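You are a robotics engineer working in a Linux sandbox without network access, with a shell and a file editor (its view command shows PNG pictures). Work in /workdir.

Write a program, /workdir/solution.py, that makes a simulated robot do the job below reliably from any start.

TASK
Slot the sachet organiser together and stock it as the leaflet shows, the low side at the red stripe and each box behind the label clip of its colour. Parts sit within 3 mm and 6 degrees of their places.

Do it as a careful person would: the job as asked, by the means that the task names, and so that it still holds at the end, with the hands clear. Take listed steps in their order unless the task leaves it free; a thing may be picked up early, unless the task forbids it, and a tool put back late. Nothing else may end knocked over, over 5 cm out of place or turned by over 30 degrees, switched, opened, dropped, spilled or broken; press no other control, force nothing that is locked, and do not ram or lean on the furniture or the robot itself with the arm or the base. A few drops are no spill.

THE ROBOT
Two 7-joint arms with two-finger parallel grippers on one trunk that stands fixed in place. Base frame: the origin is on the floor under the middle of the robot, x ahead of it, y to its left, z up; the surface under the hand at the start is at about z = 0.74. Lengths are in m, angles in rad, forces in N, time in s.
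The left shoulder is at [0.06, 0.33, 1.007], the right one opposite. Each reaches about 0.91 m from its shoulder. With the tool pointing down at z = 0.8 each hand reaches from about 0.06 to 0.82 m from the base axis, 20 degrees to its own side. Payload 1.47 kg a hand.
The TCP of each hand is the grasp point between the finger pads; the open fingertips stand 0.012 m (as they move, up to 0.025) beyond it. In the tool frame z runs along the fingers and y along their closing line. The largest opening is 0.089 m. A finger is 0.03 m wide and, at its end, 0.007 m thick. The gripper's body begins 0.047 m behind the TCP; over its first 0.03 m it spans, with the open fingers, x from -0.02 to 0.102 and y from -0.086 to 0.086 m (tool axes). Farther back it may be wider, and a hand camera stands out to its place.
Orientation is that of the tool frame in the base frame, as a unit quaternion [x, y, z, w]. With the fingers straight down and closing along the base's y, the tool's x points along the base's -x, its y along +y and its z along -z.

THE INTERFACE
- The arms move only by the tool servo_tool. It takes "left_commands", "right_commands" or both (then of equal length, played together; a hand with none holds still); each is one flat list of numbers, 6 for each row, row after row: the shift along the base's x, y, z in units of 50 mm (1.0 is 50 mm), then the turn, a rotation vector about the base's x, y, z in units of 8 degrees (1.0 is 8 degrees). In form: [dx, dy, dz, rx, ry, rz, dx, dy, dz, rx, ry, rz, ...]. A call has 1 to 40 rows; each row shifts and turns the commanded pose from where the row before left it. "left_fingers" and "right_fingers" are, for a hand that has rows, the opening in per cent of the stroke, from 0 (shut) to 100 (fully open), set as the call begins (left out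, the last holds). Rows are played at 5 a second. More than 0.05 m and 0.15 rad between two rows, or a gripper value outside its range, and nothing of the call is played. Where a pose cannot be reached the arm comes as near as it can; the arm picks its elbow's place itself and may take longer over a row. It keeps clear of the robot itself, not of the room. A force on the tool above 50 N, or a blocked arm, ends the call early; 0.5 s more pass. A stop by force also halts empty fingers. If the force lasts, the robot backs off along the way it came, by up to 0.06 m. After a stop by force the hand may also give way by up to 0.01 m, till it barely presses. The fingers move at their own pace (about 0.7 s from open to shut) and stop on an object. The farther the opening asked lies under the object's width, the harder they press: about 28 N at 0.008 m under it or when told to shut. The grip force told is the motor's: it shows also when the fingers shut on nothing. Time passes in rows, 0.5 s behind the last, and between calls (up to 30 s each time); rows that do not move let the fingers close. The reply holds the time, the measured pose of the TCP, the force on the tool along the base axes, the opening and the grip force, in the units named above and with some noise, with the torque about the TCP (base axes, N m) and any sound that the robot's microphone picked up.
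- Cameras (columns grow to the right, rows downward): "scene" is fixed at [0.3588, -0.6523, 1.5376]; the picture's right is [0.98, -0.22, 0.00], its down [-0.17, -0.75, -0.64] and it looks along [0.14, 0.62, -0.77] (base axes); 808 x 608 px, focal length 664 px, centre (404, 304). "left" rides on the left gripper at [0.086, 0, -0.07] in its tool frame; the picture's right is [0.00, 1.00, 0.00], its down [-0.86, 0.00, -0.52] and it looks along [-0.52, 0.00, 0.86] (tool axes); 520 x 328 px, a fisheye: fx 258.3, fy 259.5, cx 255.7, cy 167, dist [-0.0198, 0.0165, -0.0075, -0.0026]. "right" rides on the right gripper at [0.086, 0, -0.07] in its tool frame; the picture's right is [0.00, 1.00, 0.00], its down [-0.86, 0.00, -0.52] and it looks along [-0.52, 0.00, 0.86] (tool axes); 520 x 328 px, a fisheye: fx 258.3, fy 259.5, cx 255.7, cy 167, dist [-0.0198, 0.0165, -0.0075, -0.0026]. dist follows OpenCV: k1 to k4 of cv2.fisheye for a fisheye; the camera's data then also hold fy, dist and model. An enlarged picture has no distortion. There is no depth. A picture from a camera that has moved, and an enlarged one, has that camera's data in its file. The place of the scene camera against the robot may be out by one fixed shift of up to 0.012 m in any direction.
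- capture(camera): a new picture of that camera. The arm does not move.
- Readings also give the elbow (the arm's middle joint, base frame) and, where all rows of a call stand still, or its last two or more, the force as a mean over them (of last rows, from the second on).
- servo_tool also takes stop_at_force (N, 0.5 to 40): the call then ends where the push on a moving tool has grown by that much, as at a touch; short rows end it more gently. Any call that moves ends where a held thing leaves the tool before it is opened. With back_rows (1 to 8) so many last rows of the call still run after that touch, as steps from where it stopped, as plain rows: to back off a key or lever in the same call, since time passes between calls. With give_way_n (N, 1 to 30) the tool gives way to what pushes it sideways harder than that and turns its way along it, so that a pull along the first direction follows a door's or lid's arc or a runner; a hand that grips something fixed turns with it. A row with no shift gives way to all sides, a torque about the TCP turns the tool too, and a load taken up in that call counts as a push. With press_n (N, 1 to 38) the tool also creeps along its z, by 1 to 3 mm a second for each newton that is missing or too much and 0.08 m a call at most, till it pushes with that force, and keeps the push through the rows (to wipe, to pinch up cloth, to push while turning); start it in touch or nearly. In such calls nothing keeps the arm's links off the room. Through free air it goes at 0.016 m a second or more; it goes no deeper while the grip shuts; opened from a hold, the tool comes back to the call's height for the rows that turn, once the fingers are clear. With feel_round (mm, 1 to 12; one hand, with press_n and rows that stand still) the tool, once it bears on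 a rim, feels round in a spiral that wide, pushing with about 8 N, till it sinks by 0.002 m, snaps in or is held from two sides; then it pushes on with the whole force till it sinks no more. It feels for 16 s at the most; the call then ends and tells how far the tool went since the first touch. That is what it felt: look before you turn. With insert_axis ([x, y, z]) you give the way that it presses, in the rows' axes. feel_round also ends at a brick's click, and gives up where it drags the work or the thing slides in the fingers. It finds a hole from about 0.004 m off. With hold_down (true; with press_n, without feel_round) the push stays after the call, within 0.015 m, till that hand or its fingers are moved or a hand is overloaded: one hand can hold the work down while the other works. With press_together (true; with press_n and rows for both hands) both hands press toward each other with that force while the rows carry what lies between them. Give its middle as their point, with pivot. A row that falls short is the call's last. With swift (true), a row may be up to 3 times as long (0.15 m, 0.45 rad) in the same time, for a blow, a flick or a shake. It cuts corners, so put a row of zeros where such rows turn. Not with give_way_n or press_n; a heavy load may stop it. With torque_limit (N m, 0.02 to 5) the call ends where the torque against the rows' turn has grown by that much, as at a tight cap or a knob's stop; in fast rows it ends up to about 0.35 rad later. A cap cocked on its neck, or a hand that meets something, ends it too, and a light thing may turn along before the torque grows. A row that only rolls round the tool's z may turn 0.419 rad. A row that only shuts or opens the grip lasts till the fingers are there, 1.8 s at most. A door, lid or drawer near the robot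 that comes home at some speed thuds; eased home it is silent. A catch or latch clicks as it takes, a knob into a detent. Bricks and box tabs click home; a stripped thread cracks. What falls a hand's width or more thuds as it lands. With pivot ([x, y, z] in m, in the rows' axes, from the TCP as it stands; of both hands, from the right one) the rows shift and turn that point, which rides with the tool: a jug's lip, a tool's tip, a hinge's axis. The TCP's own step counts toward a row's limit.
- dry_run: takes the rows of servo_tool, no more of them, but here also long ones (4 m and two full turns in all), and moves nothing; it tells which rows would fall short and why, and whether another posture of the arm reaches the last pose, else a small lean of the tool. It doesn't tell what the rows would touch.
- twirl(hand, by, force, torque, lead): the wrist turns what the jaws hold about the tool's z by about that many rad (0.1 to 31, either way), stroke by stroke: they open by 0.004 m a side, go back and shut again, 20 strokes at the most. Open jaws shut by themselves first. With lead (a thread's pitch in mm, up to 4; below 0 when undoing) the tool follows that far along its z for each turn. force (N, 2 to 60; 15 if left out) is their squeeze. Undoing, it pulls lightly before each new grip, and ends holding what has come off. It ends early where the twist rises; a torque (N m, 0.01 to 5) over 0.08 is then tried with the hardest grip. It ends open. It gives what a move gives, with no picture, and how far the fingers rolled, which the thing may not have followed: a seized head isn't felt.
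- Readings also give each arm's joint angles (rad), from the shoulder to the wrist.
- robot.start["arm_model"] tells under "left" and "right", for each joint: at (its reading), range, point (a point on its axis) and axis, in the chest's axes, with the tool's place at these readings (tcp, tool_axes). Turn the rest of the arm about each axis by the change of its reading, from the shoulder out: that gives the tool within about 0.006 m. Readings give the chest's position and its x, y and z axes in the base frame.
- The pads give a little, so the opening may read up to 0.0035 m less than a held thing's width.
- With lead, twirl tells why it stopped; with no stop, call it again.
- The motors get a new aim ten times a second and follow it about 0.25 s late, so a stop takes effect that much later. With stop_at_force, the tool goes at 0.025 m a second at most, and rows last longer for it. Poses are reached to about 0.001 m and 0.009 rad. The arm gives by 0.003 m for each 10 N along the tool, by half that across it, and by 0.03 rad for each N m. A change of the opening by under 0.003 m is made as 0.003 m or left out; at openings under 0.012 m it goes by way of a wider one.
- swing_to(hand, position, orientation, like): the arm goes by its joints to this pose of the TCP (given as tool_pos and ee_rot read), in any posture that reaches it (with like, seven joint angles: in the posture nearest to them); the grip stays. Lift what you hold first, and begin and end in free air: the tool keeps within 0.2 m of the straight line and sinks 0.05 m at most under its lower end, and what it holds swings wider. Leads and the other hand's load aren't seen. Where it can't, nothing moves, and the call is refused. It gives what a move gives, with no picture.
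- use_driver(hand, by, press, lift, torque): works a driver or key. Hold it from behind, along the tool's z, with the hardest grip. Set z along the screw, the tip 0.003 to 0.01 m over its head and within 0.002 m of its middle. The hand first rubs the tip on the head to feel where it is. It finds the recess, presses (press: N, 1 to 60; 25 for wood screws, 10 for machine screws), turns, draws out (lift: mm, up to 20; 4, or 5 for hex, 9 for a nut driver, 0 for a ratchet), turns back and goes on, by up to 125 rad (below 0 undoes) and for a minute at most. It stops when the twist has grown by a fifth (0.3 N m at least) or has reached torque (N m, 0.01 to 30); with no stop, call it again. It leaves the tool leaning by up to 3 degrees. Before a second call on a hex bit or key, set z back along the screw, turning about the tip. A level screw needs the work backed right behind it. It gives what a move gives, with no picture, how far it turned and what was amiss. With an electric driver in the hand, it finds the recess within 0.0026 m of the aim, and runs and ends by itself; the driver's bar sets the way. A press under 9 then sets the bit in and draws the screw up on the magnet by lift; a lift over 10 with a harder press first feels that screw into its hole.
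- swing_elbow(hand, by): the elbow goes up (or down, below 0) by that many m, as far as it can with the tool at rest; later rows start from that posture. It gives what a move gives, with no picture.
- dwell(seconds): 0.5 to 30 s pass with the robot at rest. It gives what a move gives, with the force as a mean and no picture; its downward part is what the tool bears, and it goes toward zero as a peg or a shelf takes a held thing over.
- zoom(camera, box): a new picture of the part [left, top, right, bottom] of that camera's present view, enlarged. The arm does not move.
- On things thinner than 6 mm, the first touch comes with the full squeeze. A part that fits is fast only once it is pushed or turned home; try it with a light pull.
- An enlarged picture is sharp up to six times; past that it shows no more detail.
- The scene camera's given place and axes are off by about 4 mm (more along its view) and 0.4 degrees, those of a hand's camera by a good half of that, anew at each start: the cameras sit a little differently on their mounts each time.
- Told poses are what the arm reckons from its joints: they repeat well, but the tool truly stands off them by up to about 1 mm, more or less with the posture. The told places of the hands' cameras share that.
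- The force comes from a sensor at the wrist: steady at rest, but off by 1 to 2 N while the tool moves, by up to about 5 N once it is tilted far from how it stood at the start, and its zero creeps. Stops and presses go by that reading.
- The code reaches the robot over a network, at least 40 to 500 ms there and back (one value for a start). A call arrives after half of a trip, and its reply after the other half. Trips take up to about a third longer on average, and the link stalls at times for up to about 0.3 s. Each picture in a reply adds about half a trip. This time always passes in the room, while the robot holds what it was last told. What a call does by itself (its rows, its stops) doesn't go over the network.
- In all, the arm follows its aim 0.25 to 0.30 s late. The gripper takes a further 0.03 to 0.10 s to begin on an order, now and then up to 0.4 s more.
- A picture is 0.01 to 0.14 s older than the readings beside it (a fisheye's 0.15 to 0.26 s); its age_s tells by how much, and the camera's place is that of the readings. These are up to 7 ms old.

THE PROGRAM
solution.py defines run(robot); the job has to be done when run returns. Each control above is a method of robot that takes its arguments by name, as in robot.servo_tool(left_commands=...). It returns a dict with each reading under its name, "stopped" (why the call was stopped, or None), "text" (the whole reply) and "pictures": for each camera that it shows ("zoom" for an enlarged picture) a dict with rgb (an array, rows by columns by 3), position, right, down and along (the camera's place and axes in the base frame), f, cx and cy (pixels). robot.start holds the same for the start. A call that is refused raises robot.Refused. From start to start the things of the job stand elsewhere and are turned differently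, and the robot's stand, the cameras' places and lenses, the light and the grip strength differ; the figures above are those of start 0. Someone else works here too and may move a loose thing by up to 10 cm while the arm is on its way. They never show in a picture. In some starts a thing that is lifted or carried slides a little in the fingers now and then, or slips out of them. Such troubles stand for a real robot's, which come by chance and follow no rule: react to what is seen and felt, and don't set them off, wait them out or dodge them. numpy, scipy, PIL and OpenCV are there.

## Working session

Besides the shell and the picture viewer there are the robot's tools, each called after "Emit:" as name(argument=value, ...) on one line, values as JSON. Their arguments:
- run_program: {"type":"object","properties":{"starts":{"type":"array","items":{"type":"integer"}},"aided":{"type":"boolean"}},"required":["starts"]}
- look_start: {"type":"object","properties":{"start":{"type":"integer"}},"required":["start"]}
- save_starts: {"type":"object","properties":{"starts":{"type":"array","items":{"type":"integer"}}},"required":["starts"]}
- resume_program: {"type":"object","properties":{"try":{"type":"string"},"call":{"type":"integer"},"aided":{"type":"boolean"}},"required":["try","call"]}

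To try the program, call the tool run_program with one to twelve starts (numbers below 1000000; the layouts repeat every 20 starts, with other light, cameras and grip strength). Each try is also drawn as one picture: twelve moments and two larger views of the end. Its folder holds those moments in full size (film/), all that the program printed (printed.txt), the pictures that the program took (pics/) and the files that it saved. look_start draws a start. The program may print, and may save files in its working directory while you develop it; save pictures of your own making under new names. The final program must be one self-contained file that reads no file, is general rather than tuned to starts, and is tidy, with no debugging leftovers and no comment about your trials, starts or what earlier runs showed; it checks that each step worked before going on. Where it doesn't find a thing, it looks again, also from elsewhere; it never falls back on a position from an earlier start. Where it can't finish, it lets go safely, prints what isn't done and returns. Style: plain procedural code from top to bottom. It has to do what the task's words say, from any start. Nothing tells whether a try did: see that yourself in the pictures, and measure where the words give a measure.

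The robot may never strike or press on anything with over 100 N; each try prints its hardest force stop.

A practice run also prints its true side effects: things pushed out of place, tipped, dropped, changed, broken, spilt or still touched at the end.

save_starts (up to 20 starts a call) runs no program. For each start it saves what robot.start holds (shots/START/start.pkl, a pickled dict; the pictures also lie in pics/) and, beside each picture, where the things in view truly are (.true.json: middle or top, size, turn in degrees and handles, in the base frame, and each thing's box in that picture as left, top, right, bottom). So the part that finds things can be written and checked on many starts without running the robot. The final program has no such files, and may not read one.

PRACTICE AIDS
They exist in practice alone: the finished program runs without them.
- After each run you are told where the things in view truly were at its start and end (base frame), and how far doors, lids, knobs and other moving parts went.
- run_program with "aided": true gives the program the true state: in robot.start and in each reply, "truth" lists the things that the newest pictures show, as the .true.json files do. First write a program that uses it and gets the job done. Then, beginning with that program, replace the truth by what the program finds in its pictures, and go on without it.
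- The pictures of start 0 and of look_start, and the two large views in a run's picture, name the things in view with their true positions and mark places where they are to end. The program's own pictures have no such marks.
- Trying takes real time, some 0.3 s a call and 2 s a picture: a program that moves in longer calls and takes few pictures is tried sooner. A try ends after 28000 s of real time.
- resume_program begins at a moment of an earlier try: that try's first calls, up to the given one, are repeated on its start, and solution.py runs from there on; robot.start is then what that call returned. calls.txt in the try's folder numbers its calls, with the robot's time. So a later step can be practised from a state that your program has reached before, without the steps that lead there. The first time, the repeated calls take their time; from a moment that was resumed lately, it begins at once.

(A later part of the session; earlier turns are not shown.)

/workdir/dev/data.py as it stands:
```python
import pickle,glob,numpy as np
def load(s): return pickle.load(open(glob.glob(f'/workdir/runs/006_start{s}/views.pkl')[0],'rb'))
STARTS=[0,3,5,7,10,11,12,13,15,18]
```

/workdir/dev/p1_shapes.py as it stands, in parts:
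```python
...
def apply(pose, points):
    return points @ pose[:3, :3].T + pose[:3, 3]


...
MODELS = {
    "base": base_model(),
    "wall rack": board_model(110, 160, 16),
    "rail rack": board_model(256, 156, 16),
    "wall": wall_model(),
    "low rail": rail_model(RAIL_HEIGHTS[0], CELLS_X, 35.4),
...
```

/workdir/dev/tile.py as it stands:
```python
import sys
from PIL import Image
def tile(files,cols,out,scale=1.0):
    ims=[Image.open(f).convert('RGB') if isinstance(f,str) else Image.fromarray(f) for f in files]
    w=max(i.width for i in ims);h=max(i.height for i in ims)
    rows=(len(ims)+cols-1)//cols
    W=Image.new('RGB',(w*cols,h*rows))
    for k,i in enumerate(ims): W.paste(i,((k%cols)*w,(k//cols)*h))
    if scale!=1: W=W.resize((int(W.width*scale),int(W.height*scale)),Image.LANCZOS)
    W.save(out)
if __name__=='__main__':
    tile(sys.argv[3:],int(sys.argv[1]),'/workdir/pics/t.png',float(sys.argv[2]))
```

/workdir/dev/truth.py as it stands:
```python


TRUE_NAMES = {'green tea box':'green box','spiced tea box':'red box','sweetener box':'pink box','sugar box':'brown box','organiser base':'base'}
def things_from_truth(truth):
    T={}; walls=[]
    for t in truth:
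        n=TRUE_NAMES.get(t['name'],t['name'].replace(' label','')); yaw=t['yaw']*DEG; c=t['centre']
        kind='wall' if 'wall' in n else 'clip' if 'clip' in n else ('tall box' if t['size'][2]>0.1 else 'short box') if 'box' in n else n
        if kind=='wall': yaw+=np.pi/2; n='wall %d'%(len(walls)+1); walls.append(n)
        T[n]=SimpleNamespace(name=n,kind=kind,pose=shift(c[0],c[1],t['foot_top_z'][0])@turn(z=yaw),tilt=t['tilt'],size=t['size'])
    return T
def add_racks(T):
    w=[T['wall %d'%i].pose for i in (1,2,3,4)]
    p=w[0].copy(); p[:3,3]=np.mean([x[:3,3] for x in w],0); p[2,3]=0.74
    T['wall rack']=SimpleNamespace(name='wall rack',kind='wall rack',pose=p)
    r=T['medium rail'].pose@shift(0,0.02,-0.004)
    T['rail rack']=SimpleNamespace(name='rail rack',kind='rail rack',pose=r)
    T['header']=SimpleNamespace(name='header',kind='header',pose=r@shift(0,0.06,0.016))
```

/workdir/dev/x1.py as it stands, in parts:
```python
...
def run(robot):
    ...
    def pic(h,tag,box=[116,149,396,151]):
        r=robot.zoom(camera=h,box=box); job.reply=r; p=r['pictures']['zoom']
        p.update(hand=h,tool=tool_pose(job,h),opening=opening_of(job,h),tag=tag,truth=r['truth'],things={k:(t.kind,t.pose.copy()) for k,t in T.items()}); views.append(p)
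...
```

```bash
cd /workdir; sed -i 's/job.reply=r; p=r/job.reply={**job.reply,"truth":r["truth"]}; p=r/' dev/x1.py; cat dev/p1_shapes.py dev/p2_arms.py dev/p3_plans.py dev/truth.py dev/x1.py > solution.py
```

```text
(no output)
```

Emit:
run_program(starts=[9], aided=true)

```text
start 9: the program ran to its end; ended at 568 s after 434 calls; force stops 0; side effects: none; picture: runs/008_start9/film.png
truly, at the start (base frame, m): organiser base middle [0.517, -0.027, 0.747], turned -84.0 degrees; sloping wall middle [0.499, -0.222, 0.797], turned -59.0 degrees; sloping wall middle [0.519, -0.256, 0.797], turned -59.0 degrees; sloping wall middle [0.54, -0.29, 0.797], turned -59.0 degrees; sloping wall middle [0.561, -0.324, 0.797], turned -59.0 degrees; low rail middle [0.558, 0.301, 0.769], turned -91.0 degrees; medium rail middle [0.598, 0.3, 0.778], turned -91.0 degrees; tall rail middle [0.638, 0.299, 0.787], turned -91.0 degrees; green label clip middle [0.368, 0.038, 0.751], turned -119.0 degrees; green tea box middle [0.35, 0.255, 0.777], turned -19.0 degrees; red label clip middle [0.353, -0.144, 0.751], turned 31.0 degrees; spiced tea box middle [0.336, -0.34, 0.777], turned -86.0 degrees; pink label clip middle [0.448, 0.166, 0.751], turned -10.0 degrees; sweetener box middle [0.463, 0.289, 0.777], turned -92.0 degrees; brown label clip middle [0.366, -0.093, 0.751], turned -148.0 degrees; sugar box middle [0.451, -0.447, 0.796], turned -82.0 degrees
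truly, at the end (base frame, m): organiser base middle [0.517, -0.027, 0.747], turned -84.0 degrees; sloping wall middle [0.507, 0.079, 0.795], turned -84.0 degrees; sloping wall middle [0.514, 0.008, 0.795], turned -84.0 degrees; sloping wall middle [0.521, -0.063, 0.795], turned -84.0 degrees; sloping wall middle [0.528, -0.133, 0.795], turned -84.0 degrees; low rail middle [0.461, -0.033, 0.779], turned -84.0 degrees; medium rail middle [0.518, -0.028, 0.788], turned -84.0 degrees; tall rail middle [0.574, -0.021, 0.797], turned -84.0 degrees; green label clip middle [0.394, 0.039, 0.751], turned -100.0 degrees; green tea box middle [0.481, 0.041, 0.791], turned -84.0 degrees; red label clip middle [0.353, -0.144, 0.751], turned 31.0 degrees; spiced tea box middle [0.49, -0.029, 0.791], turned 96.0 degrees; pink label clip middle [0.468, -0.103, 0.797], turned -84.0 degrees; sweetener box middle [0.498, -0.101, 0.791], turned 96.0 degrees; brown label clip middle [0.511, 0.043, 0.815], turned -84.0 degrees; sugar box middle [0.539, 0.047, 0.81], turned 96.0 degrees
```

```bash
cd /workdir; cat runs/008_start9/log.txt | cut -c1-230
```

```text
== slot 1 right cost 0.8 grip [ 0.  0. 75.] w 0.005 gaps [0.0114 0.0418] t 7.6
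 grip True 0.0048 19.8 [-0.4  0.1  0.6] [-0.9  0.5  0. ] yaw 0 tilt 0
 lifted None 0.0048 [-0.1  0.3 -0.6] [-0.1 -0.6 -0.3] yaw 0 tilt 0
 swung None 0.0048 [-0.5  0.1 -0.2] yaw 0 tilt 0
 hover [-0.7  0.1 -1. ] yaw 0 tilt 0 base [-0. -0.  0.] yaw 0 tilt 0
  4:3.4[2, 0, -1] 4:3.5[2, 0, -1] 2:2.1[3, 0, 0] 0:0.6[1, 0, 1] -2:0.5[2, 0, 3] -4:0.3[1, -1, 6] -7:0.3[-1, -3, 11]
 in [0.1 0.1 0. ] yaw 0 tilt 0
 done [0.1 0.1 0. ] yaw 0 tilt 0 base [-0. -0.  0.] yaw 0 tilt 0
== slot 2 right cost 0.6 grip [ 0.  0. 75.] w 0.005 gaps [0.0116 0.03  ] t 38.5
 grip True 0.0052 19.9 [0.1 0.1 0.2] [0. 0. 0.] yaw 0 tilt 0
 lifted None 0.0048 [-0.2  0.1 -0.3] [ 0.1  0.2 -1.2] yaw -0 tilt 0
 swung None 0.0048 [-0.5  0.5 -0.8] yaw 0 tilt 0
 hover [-0.3  0.1 -0.5] yaw 0 tilt 0 base [-0. -0.  0.] yaw 0 tilt 0
  4:3.9[0, 0, 0] 4:4.1[0, 0, 0] 2:1.5[0, 0, 0] 0:0.7[0, 0, 1] -2:0.7[-1, -1, 5] -4:0.7[-2, -2, 8] -7:0.7[-3, -3, 12]
 in [0.8 0.6 0. ] yaw 0 tilt 0
 done [ 0.7 -0.4  0. ] yaw 0 tilt 0 base [-0. -0.  0.] yaw 0 tilt 0
== slot 3 right cost 0.6 grip [ 0.  0. 75.] w 0.005 gaps [0.0116 0.03  ] t 69.7
 grip True 0.0052 19.7 [0.  0.3 0.5] [0. 0. 0.] yaw 0 tilt 0
 lifted None 0.0048 [-0.4  0.7 -0.9] [-0.7 -0.  -7.9] yaw 0 tilt 2
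 swung None 0.0048 [-0.6 -0.2 -7.4] yaw -0 tilt 2
 hover [-0.4  0.  -8.2] yaw 0 tilt 2 base [-0. -0.  0.] yaw 0 tilt 0
   None
  4:5.8[0, 0, 3] 4:5.7[0, 0, 3] 2:4.9[-2, -1, 5] 0:4.8[-2, -2, 9] -2:4.8[-4, -2, 13] -4:4.8[-6, -3, 16]STOP
 in [0.3 0.3 0. ] yaw 0 tilt 0
 done [ 0.2 -0.7  0. ] yaw 0 tilt 0 base [-0. -0.  0.] yaw 0 tilt 0
== slot 4 right cost 0.0 grip [ 0.  0. 67.] w 0.005 gaps [0.0336 0.03  ] t 100.4
 grip True 0.0052 19.9 [-0.1  0.3  0.2] [0. 0. 0.] yaw 0 tilt 0
 lifted None 0.0048 [-0.1  0.4 -0.4] [ 0.5 -0.1  0. ] yaw -0 tilt 0
 swung None 0.0048 [-0.3 -0.2 -0.3] yaw -0 tilt 0
 hover [-1.7 -0.5 -0.7] yaw -0 tilt 0 base [-0. -0.  0.] yaw 0 tilt 0
  4:3.0[0, 0, 0] 4:4.0[0, 0, 0] 2:1.4[0, 0, 0] 0:-0.1[0, 0, 0] -2:-0.3[-1, 0, 4] -4:-0.3[-4, -2, 10] -7:-0.3[-6, -2, 14]
 in [-0.1 -0.1  0. ] yaw 0 tilt 0
 done [-0.1 -0.1  0. ] yaw 0 tilt 0 base [-0. -0.  0.] yaw 0 tilt 0
== tall rail left cost 0.2 grip [ 0.  0. 79.] w 0.005 gaps [0.0106 0.014 ] t 133.6
 grip True 0.0048 19.6 [-0.3  0.   0.1] [0. 0. 0.] yaw 0 tilt 0
 lifted None 0.0048 [ 0.1  0.2 -1.9] [ 0.1  0.8 -0.1] yaw -0 tilt 0
 swung None 0.0048 [0.2 0.2 0.1] yaw -0 tilt 0
 hover [-0.4 -0.2 -0.6] yaw -0 tilt 0 base [-0. -0.  0.] yaw 0 tilt 0
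  82:81.8[0, 0, 0] 43:42.9[0, 0, 0] 4:3.5[0, 0, 0] 2:1.7[0, 0, 0] 0:0.1[0, 0, 0] -2:-0.2[-1, 0, 4] -4:-0.2[-2, 1, 8] -7:-0.2[-4, 1, 12]
 in [-0.   0.3  0. ] yaw 0 tilt 0
 done [-0.   0.3  0. ] yaw 0 tilt 0 base [-0. -0.  0.] yaw 0 tilt 0
== medium rail left cost 0.0 grip [ 0.  0. 65.] w 0.005 gaps [0.0135 0.014 ] t 169.8
 grip True 0.0052 20.0 [-0.1  0.5  0.7] [ 0. -0.  0.] yaw 0 tilt 0
 lifted None 0.0048 [-0.1  0.  -1.4] [-0.5  0.2 -0.1] yaw -0 tilt 0
 swung None 0.0048 [0.6 0.4 0. ] yaw -0 tilt 0
 hover [-0.   0.4 -0.4] yaw -0 tilt 0 base [-0. -0.  0.] yaw 0 tilt 0
  64:63.8[0, -1, 0] 34:33.1[0, 0, 0] 4:2.2[0, 0, 0] 2:1.2[0, 0, 0] 0:0.1[0, 0, 1] -2:0.1[-2, 1, 7] -4:0.1[-3, 1, 10] -7:-0.0[-4, 3, 14]
 in [1.1 0.9 0. ] yaw 0 tilt 0
 done [1.1 0.9 0. ] yaw 0 tilt 0 base [-0. -0.  0.] yaw 0 tilt 0
== low rail left cost 0.0 grip [ 0.  0. 47.] w 0.005 gaps [0.0096 0.014 ] t 201.8
 grip True 0.0048 20.2 [ 0.2  0.1 -0.4] [0. 0. 0.] yaw 0 tilt 0
 lifted None 0.0048 [-0.4  0.1 -1. ] [ 0.4  0.1 -0.4] yaw -0 tilt 0
 swung None 0.0048 [-0.5  0.2 -0.9] yaw 0 tilt 0
 hover [-1.2 -0.8 -1.5] yaw 0 tilt 0 base [-0. -0.  0.] yaw 0 tilt 0
  46:45.7[0, 0, 0] 25:24.6[0, 0, 0] 4:3.4[0, 0, 0] 2:2.1[0, 0, 0] 0:0.1[0, 0, 1] -2:-0.1[-1, 0, 4] -4:0.3[-1, 1, 7] -7:0.3[-4, 3, 13]
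 in [1.1 0.6 0. ] yaw 0 tilt 0
 done [0.1 0.7 0. ] yaw 0 tilt 0 base [-0. -0.  0.] yaw 0 tilt 0
== green clip right cost 1.1 grip [-0. -0. 33.] w 0.012 gaps [0.0081 0.0055] t 236.7
 grip True 0.012 21.4 [-0.2  0.3  0.3] [0. 0. 0.] yaw 0 tilt 0
 lifted None 0.012 [ 0.1  0.5 -0.4] [-0.2  0.1 -0.1] yaw -0 tilt 0
 swung stopped (right hand): the held thing left the tool; the commanded pose is now the measured one 0.0 [   2.3  -16.  -143.8] yaw 2 tilt 0
 hover [ -5.4 -57.  -89.1] yaw -16 tilt 0 base [-0. -0.  0.] yaw 0 tilt 0
   None
  14:14.5[0, 0, 0] 9:9.0[0, 0, 0] 4:7.9[0, -1, 5] 2:7.6[-2, -2, 8] 0:4.5[-1, -2, 8] -2:4.5[-3, -4, 11] -4:4.5[-4, -5, 15]STOP
 in [ -7.5 -58.4 -46. ] yaw -16 tilt 0
 done [ -7.5 -58.4 -46. ] yaw -16 tilt 0 base [-0. -0.  0.] yaw 0 tilt 0
== red clip left cost 1.0 grip [ 0.  0. 33.] w 0.012 gaps [0.0081 0.0055] t 270.9
 grip False 0.0 17.5 [ 1.   0.3 14.4] [0. 0. 0.] yaw 0 tilt 0
 lifted None 0.0 [-0.2 -0.1 -0.3] [   1.2  -21.2 -120.3] yaw 0 tilt 0
 swung None 0.0 [  99.9 -117.5 -143. ] yaw 115 tilt 0
 hover [  99.5 -118.3  -89.2] yaw 115 tilt 0 base [-0. -0.  0.] yaw 0 tilt 0
   stopped in row 1 (left hand): the force on the tool changed by as much as was asked; the commanded pose now lies on the row's line, as far along as the tool got
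  14:14.3[0, -1, 0] 9:8.8[0, -1, 0] 4:4.2[0, 0, 1] 2:4.2[0, 0, 4] 0:4.1[-2, 2, 7] -2:4.0[-3, 2, 11] -4:4.3[0, -1, 2]STOP
 in [  99.2 -118.3  -46. ] yaw 115 tilt 0
 done [  99.2 -118.3  -46. ] yaw 115 tilt 0 base [-0. -0.  0.] yaw 0 tilt 0
== pink clip right cost 1.0 grip [ 0.  0. 33.] w 0.012 gaps [0.0081 0.0055] t 304.8
 grip True 0.012 21.4 [ 0.1  0.1 -0.1] [0. 0. 0.] yaw 0 tilt 0
 lifted None 0.012 [-0.2  0.5 -0.3] [-0.2 -0.4  0.1] yaw 0 tilt 0
 swung None 0.012 [-0.3  0.3  0.1] yaw -0 tilt 0
 hover [-0.4  0.1  0.4] yaw -0 tilt 0 base [-0. -0.  0.] yaw 0 tilt 0
  14:13.8[0, 0, 0] 9:9.3[0, 0, 0] 4:3.9[0, 0, 0] 2:1.8[0, 0, 0] 0:-0.0[0, 0, 1] -2:-0.0[-1, 0, 4] -4:-0.1[-2, 0, 8] -7:-0.2[-4, -2, 14]
 in [-0.4  1.3  0. ] yaw 0 tilt 0
 done [-0.5  0.3  0. ] yaw 0 tilt 0 base [-0. -0.  0.] yaw 0 tilt 0
== brown clip left cost 1.0 grip [ 0.  0. 33.] w 0.012 gaps [0.0081 0.0055] t 343.5
 grip True 0.012 20.5 [-0.1  0.2 -0.2] [0. 0. 0.] yaw 0 tilt 0
 lifted None 0.012 [ 0.2 -0.1 -0.5] [ 0.3  0.1 -0.4] yaw -0 tilt 0
 swung None 0.012 [-0.   0.3 -0.1] yaw 0 tilt 0
 hover [ 0.4  0.5 -0.3] yaw 0 tilt 0 base [-0. -0.  0.] yaw 0 tilt 0
  14:13.8[0, 0, 0] 9:8.8[0, 0, 0] 4:4.3[0, 0, 0] 2:2.1[0, 0, 0] 0:0.2[0, 0, 0] -2:0.1[0, 1, 3] -4:0.1[-1, 2, 6] -7:-0.0[-2, 2, 11]
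 in [0.8 1.3 0. ] yaw 0 tilt 0
 done [0.8 1.3 0. ] yaw 0 tilt 0 base [-0. -0.  0.] yaw 0 tilt 0
== header left cost 0.0 grip [ 0.  0. 68.] w 0.005 gaps [0.0426 0.0208] t 376.2
 grip True 0.0048 19.6 [-0.3 -0.4 -0.5] 
 lifted None 0.0048 [-0.3 -0.1 -0.7] 
 swung None 0.0048 
 hover  base [-0. -0.  0.] yaw 0 tilt 0
  18:17.9[0, 0, 0] 11:11.0[0, 0, 0] 4:3.9[0, 0, 0] 2:1.8[0, 0, 0] 0:0.3[0, 0, 0] -2:-2.2[0, 0, 0] -4:-4.4[0, 0, 0] -7:-6.8[0, 0, 0]
 in 
 done  base [-0. -0.  0.] yaw 0 tilt 0
== brown box right cost 0.5 grip [ -0.   4. 106.] w 0.056 gaps [0.0693 0.0068] t 411.6
 grip True 0.0552 20.4 [-0.3  0.1  0.4] [0. 0. 0.] yaw 0 tilt 0
 lifted None 0.0552 [ 0.   0.1 -1.2] [ 0.  -0.5  0.6] yaw 0 tilt 0
 swung None 0.0552 [ 0.2 -0.2 -0.2] yaw 0 tilt 0
 hover [-0.2  0.2 -0.6] yaw 0 tilt 0 base [-0. -0.  0.] yaw 0 tilt 0
  84:83.8[0, 0, 0] 44:44.1[0, 0, 0] 4:3.9[0, -1, 0] 2:1.8[0, 0, 0] 0:0.5[0, 0, 0] -2:0.3[0, 0, 3] -4:0.2[-2, -2, 6] -7:0.0[-2, -2, 10]
 in [ 0.3 -1.1  0. ] yaw 0 tilt 0
 done [ 0.3 -1.1  0. ] yaw 0 tilt 0 base [-0. -0.  0.] yaw 0 tilt 0
== red box right cost 3.2 grip [ 0. 12. 84.] w 0.056 gaps [0.0639 0.0051] t 447.7
 grip True 0.0512 20.3 [-0.1  0.3  0.6] [ 0. -0.  0.] yaw 0 tilt 0
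 lifted None 0.0512 [ 0.1 -0.1 -0.7] [ 0.1  0.5 -0. ] yaw -0 tilt 0
 swung None 0.0512 [-0.4  0.  -0.8] yaw -0 tilt 0
 hover [-0.1  0.1 -0.9] yaw 0 tilt 0 base [-0. -0.  0.] yaw 0 tilt 0
  64:63.2[0, 0, 0] 34:33.3[0, 0, 0] 4:3.3[0, 0, 0] 2:0.9[0, 0, 0] 0:0.8[-1, -1, 4] -2:0.6[-2, -2, 7] -4:0.5[-1, -2, 8] -7:0.4[-3, -3, 13]
 in [ 0.8 -1.4  0. ] yaw 0 tilt 0
 done [ 0.8 -1.4  0. ] yaw 0 tilt 0 base [-0. -0.  0.] yaw 0 tilt 0
== green box right cost 5.1 grip [-0. -4. 84.] w 0.056 gaps [0.0358 0.001 ] t 485.6
 grip True 0.0512 20.3 [ 0.2  0.2 -0.3] [ 0.3 -0.9  0. ] yaw 0 tilt 0
 lifted None 0.0512 [ 0.4  0.6 -0.4] [-0.3 -0.2  0.3] yaw -0 tilt 0
 swung None 0.0512 [ 0.1 -1.1 -0. ] yaw 0 tilt 0
 hover [ 0.9 -1.2 -0.8] yaw 0 tilt 0 base [-0. -0.  0.] yaw 0 tilt 0
  64:63.6[0, 0, 0] 34:33.3[-1, 0, 0] 4:3.0[0, 0, 0] 2:0.4[0, 0, 0] 0:0.2[0, 0, 2] -2:0.1[-1, -1, 6] -4:-0.2[-2, -2, 9] -7:-0.3[-3, -3, 13]
 in [-0.4 -0.2  0. ] yaw 0 tilt 0
 done [-0.4 -0.2  0. ] yaw 0 tilt 0 base [-0. -0.  0.] yaw 0 tilt 0
== pink box left cost 5.3 grip [-0.  4. 84.] w 0.056 gaps [0.058 0.001] t 528.0
 grip True 0.0512 20.9 [ 0.  -0.2 -0.4] [0. 0. 0.] yaw 0 tilt 0
 lifted None 0.0512 [ 0.3 -0.2 -1.2] [-0.3 -0.5  0.3] yaw -0 tilt 0
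 swung None 0.0512 [ 0.  -0.4  0.2] yaw -0 tilt 0
 hover [ 0.8 -0.7 -0.8] yaw -0 tilt 0 base [-0. -0.  0.] yaw 0 tilt 0
  64:63.8[0, 0, 0] 34:33.2[0, 0, 0] 4:2.4[0, 0, 0] 2:0.6[0, 0, 0] 0:0.1[0, 0, 3] -2:-0.3[-1, 1, 6] -4:-0.3[-2, 2, 9] -7:-0.3[-3, 3, 13]
 in [-0.6 -1.9  0. ] yaw 0 tilt 0
 done [-0.6 -1.9  0. ] yaw 0 tilt 0 base [-0. -0.  0.] yaw 0 tilt 0
```

```bash
cd /workdir; ls runs/008_start9 runs/008_start9/film; python3 - <<'E'
import sys,pickle; sys.path.insert(0,'dev')
from tile import tile
v=pickle.load(open('runs/008_start9/views.pkl','rb')); print([x['tag'] for x in v])
g={x['tag']:x['rgb'] for x in v}
tile([g[k] for k in ['pick wall 2','held wall 3','put wall 3','done wall 4','pick tall rail','held tall rail','put medium rail','done low rail','pick red clip','put pink clip','put header','done header']],4,'pics/t.png',0.8)
E
```

```text
runs/008_start9:
calls.txt
film
film.png
log.txt
pics
printed.txt
solution.py
views.pkl

runs/008_start9/film:
00_0s.png
01_24s.png
02_60s.png
03_85s.png
04_109s.png
05_137s.png
06_191s.png
07_237s.png
08_294s.png
09_366s.png
10_501s.png
11_568s.png
['pick wall 1', 'held wall 1', 'put wall 1', 'done wall 1', 'pick wall 2', 'held wall 2', 'put wall 2', 'done wall 2', 'pick wall 3', 'held wall 3', 'put wall 3', 'done wall 3', 'pick wall 4', 'held wall 4', 'put wall 4', 'done wall 4', 'pick tall rail', 'held tall rail', 'put tall rail', 'done tall rail', 'pick medium rail', 'held medium rail', 'put medium rail', 'done medium rail', 'pick low rail', 'held low rail', 'put low rail', 'done low rail', 'pick green clip', 'held green clip', 'put green clip', 'done green clip', 'pick red clip', 'held red clip', 'put red clip', 'done red clip', 'pick pink clip', 'held pink clip', 'put pink clip', 'done pink clip', 'pick brown clip', 'held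 brown clip', 'put brown clip', 'done brown clip', 'pick header', 'held header', 'put header', 'done header', 'pick brown box', 'held brown box', 'put brown box', 'done brown box', 'pick red box', 'held red box', 'put red box', 'done red box', 'pick green box', 'held green box', 'put green box', 'done green box', 'pick pink box', 'held pink box', 'put pink box', 'done pink box']
```

View /workdir/pics/t.png

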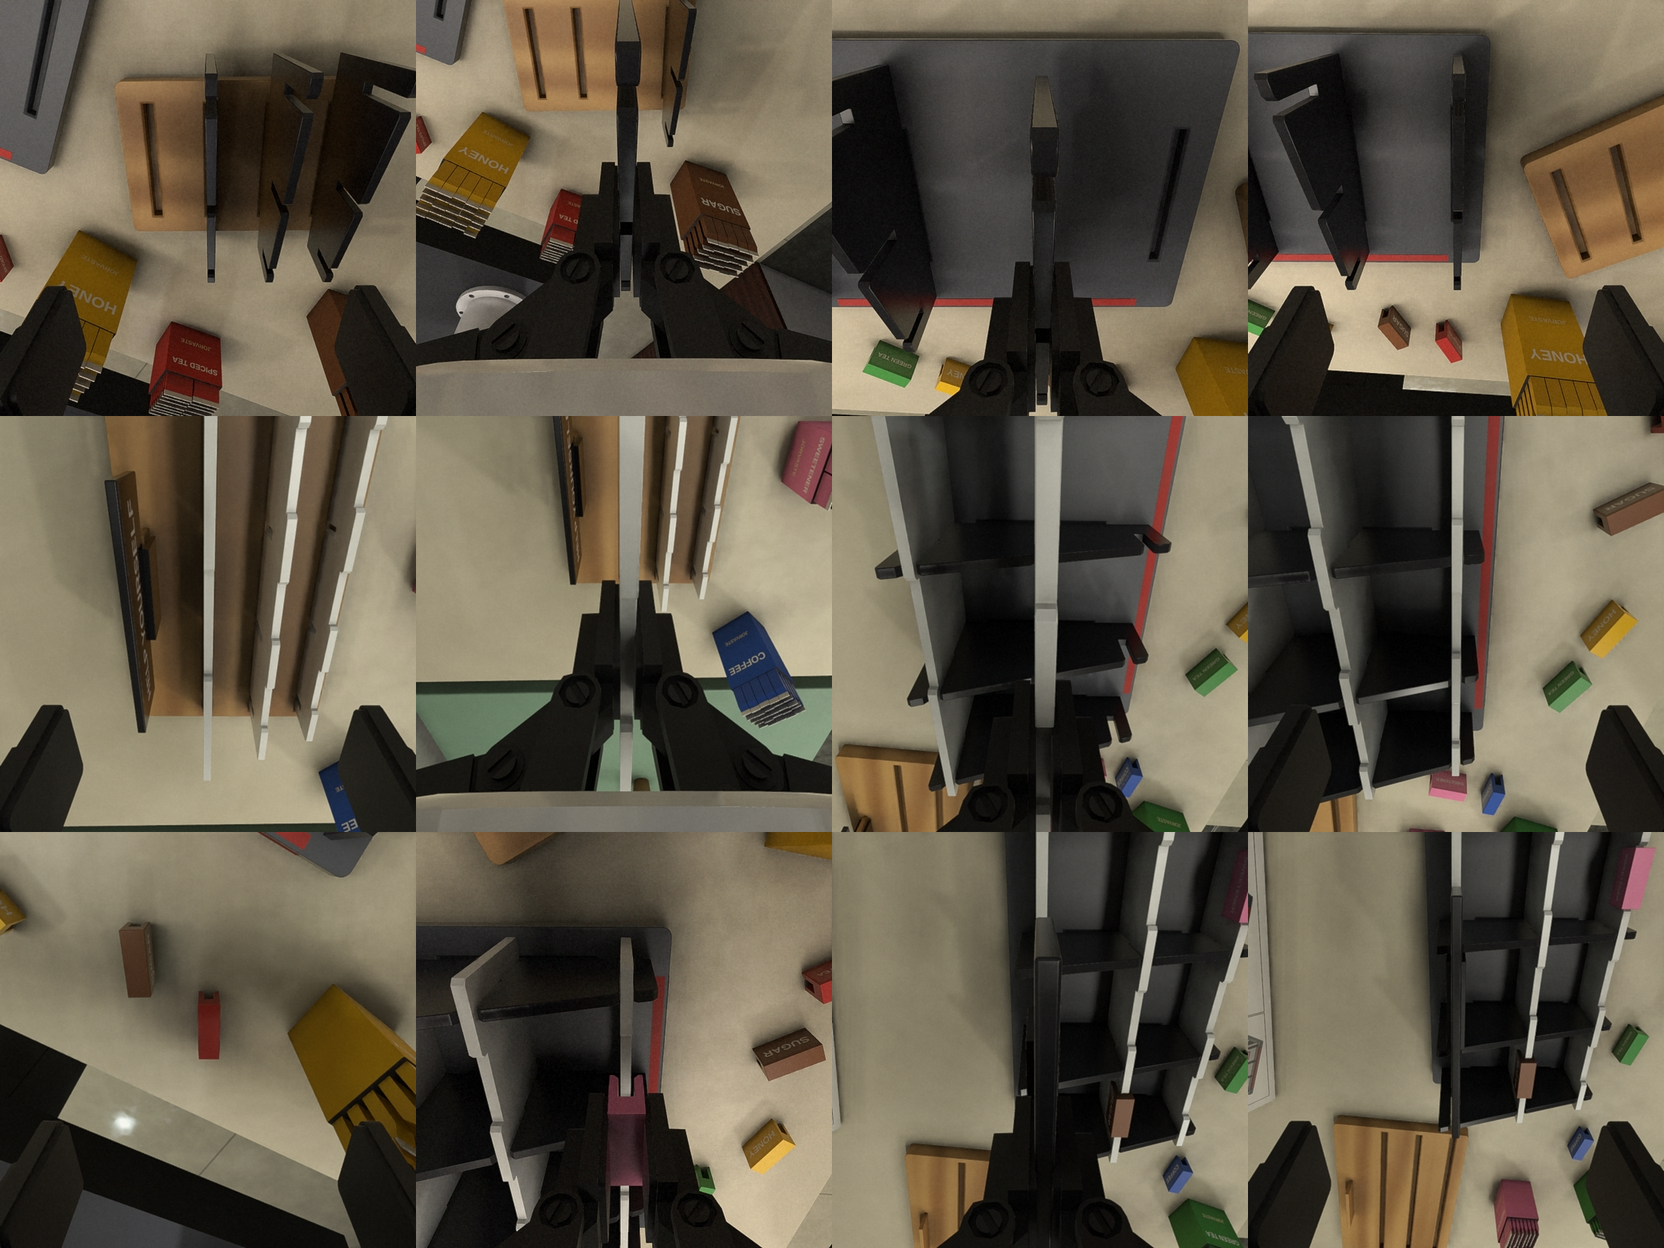

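```bash
cd /workdir; cat > dev/t_col.py <<'E'
import sys; sys.path.insert(0,'dev')
from data import *; from tile import tile
exec(''.join(open(f'/workdir/dev/{p}.py').read() for p in ('p1_shapes','truth')))
def proj(p,X):
    d=X-p['position']; z=d@p['along']
    return np.stack([p['cx']+p['f']*(d@p['right'])/z,p['cy']+p['f']*(d@p['down'])/z],-1)
W=np.full((700,1400,3),255,np.uint8)
col={'green':(0,160,0),'red':(255,0,0),'pink':(255,100,200),'brown':(110,50,0),'base':(80,80,80),'rail rack':(255,160,0),'wall rack':(200,200,0),'tab':(0,200,200)}
def feats(rgb,tab):
    l=np.log((rgb+4.)/(tab+4.)); return l[...,0]-l[...,1],l[...,1]-l[...,2],l.mean(-1)
def plot(f,c):
    for a,b,v in zip(*f):
        cv2.circle(W,(int(250+a*250),int(480-b*220)),1,c,-1)
        cv2.circle(W,(int(950+a*250),int(150-v*250)),1,c,-1)
rng=np.random.default_rng(0)
for s in STARTS:
    d=load(s); T=things_from_truth(d['start']['truth']); add_racks(T)
    for v in d['views']:
        if v['tag']!='survey': continue
        im=cv2.GaussianBlur(v['rgb'].astype(np.float32),(0,0),1.0); px=im[::4,::4].reshape(-1,3)
        g=px.mean(1); ok=(g>np.median(g))&(px[:,0]>px[:,1]*0.97)&(px[:,0]<px[:,1]*1.3); tab=np.median(px[ok],0)
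        if s in(3,7): print(s,v['hand'],tab)
        for n,t in T.items():
            c=col.get(n,col.get(n.split()[0]))
            if c is None: continue
            C=MODELS[t.kind].corners; m=C.mean(0)
            if t.kind in('base','rail rack','wall rack'): X=np.c_[rng.uniform(-.9,.9,(25,2))*C.max(0)[:2],np.full(25,0.015)]
            else: X=m+(rng.uniform(-.7,.7,(15,3))*(C.max(0)-m))
            u=proj(v,apply(t.pose,X)).astype(int); u=u[(u>5).all(1)&(u[:,0]<515)&(u[:,1]<400)]
            plot(feats(im[u[:,1],u[:,0]],tab),c)
        sat=(np.abs(feats(px,tab)[1]-0.3)>0.75); q=px[sat][::6]; plot(feats(q,tab),(0,0,255))
for x in (-.5,0,.5,1,1.5):
    for o in (250,950): cv2.line(W,(int(o+x*250),0),(int(o+x*250),700),(200,200,200))
for y in (-1,-.5,0,.5,1,1.5,2): cv2.line(W,(0,int(480-y*220)),(700,int(480-y*220)),(200,200,200))
for y in (0,-.5,-1,-1.5,-2): cv2.line(W,(700,int(150-y*250)),(1400,int(150-y*250)),(200,200,200))
tile([W],1,'pics/t.png')
E
python3 dev/t_col.py
```

```text
3 left [172.86246 162.86432 136.27016]
3 left [175.54102 164.65817 137.0333 ]
3 right [130.94763 120.58594 101.62827]
3 right [121.683075 111.55928   94.41174 ]
7 left [151.29666 144.88885 117.24006]
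7 left [161.4843  153.61212 122.79812]
7 right [136.70549 127.14621 101.42128]
7 right [145.81915 136.6754  109.47847]
```

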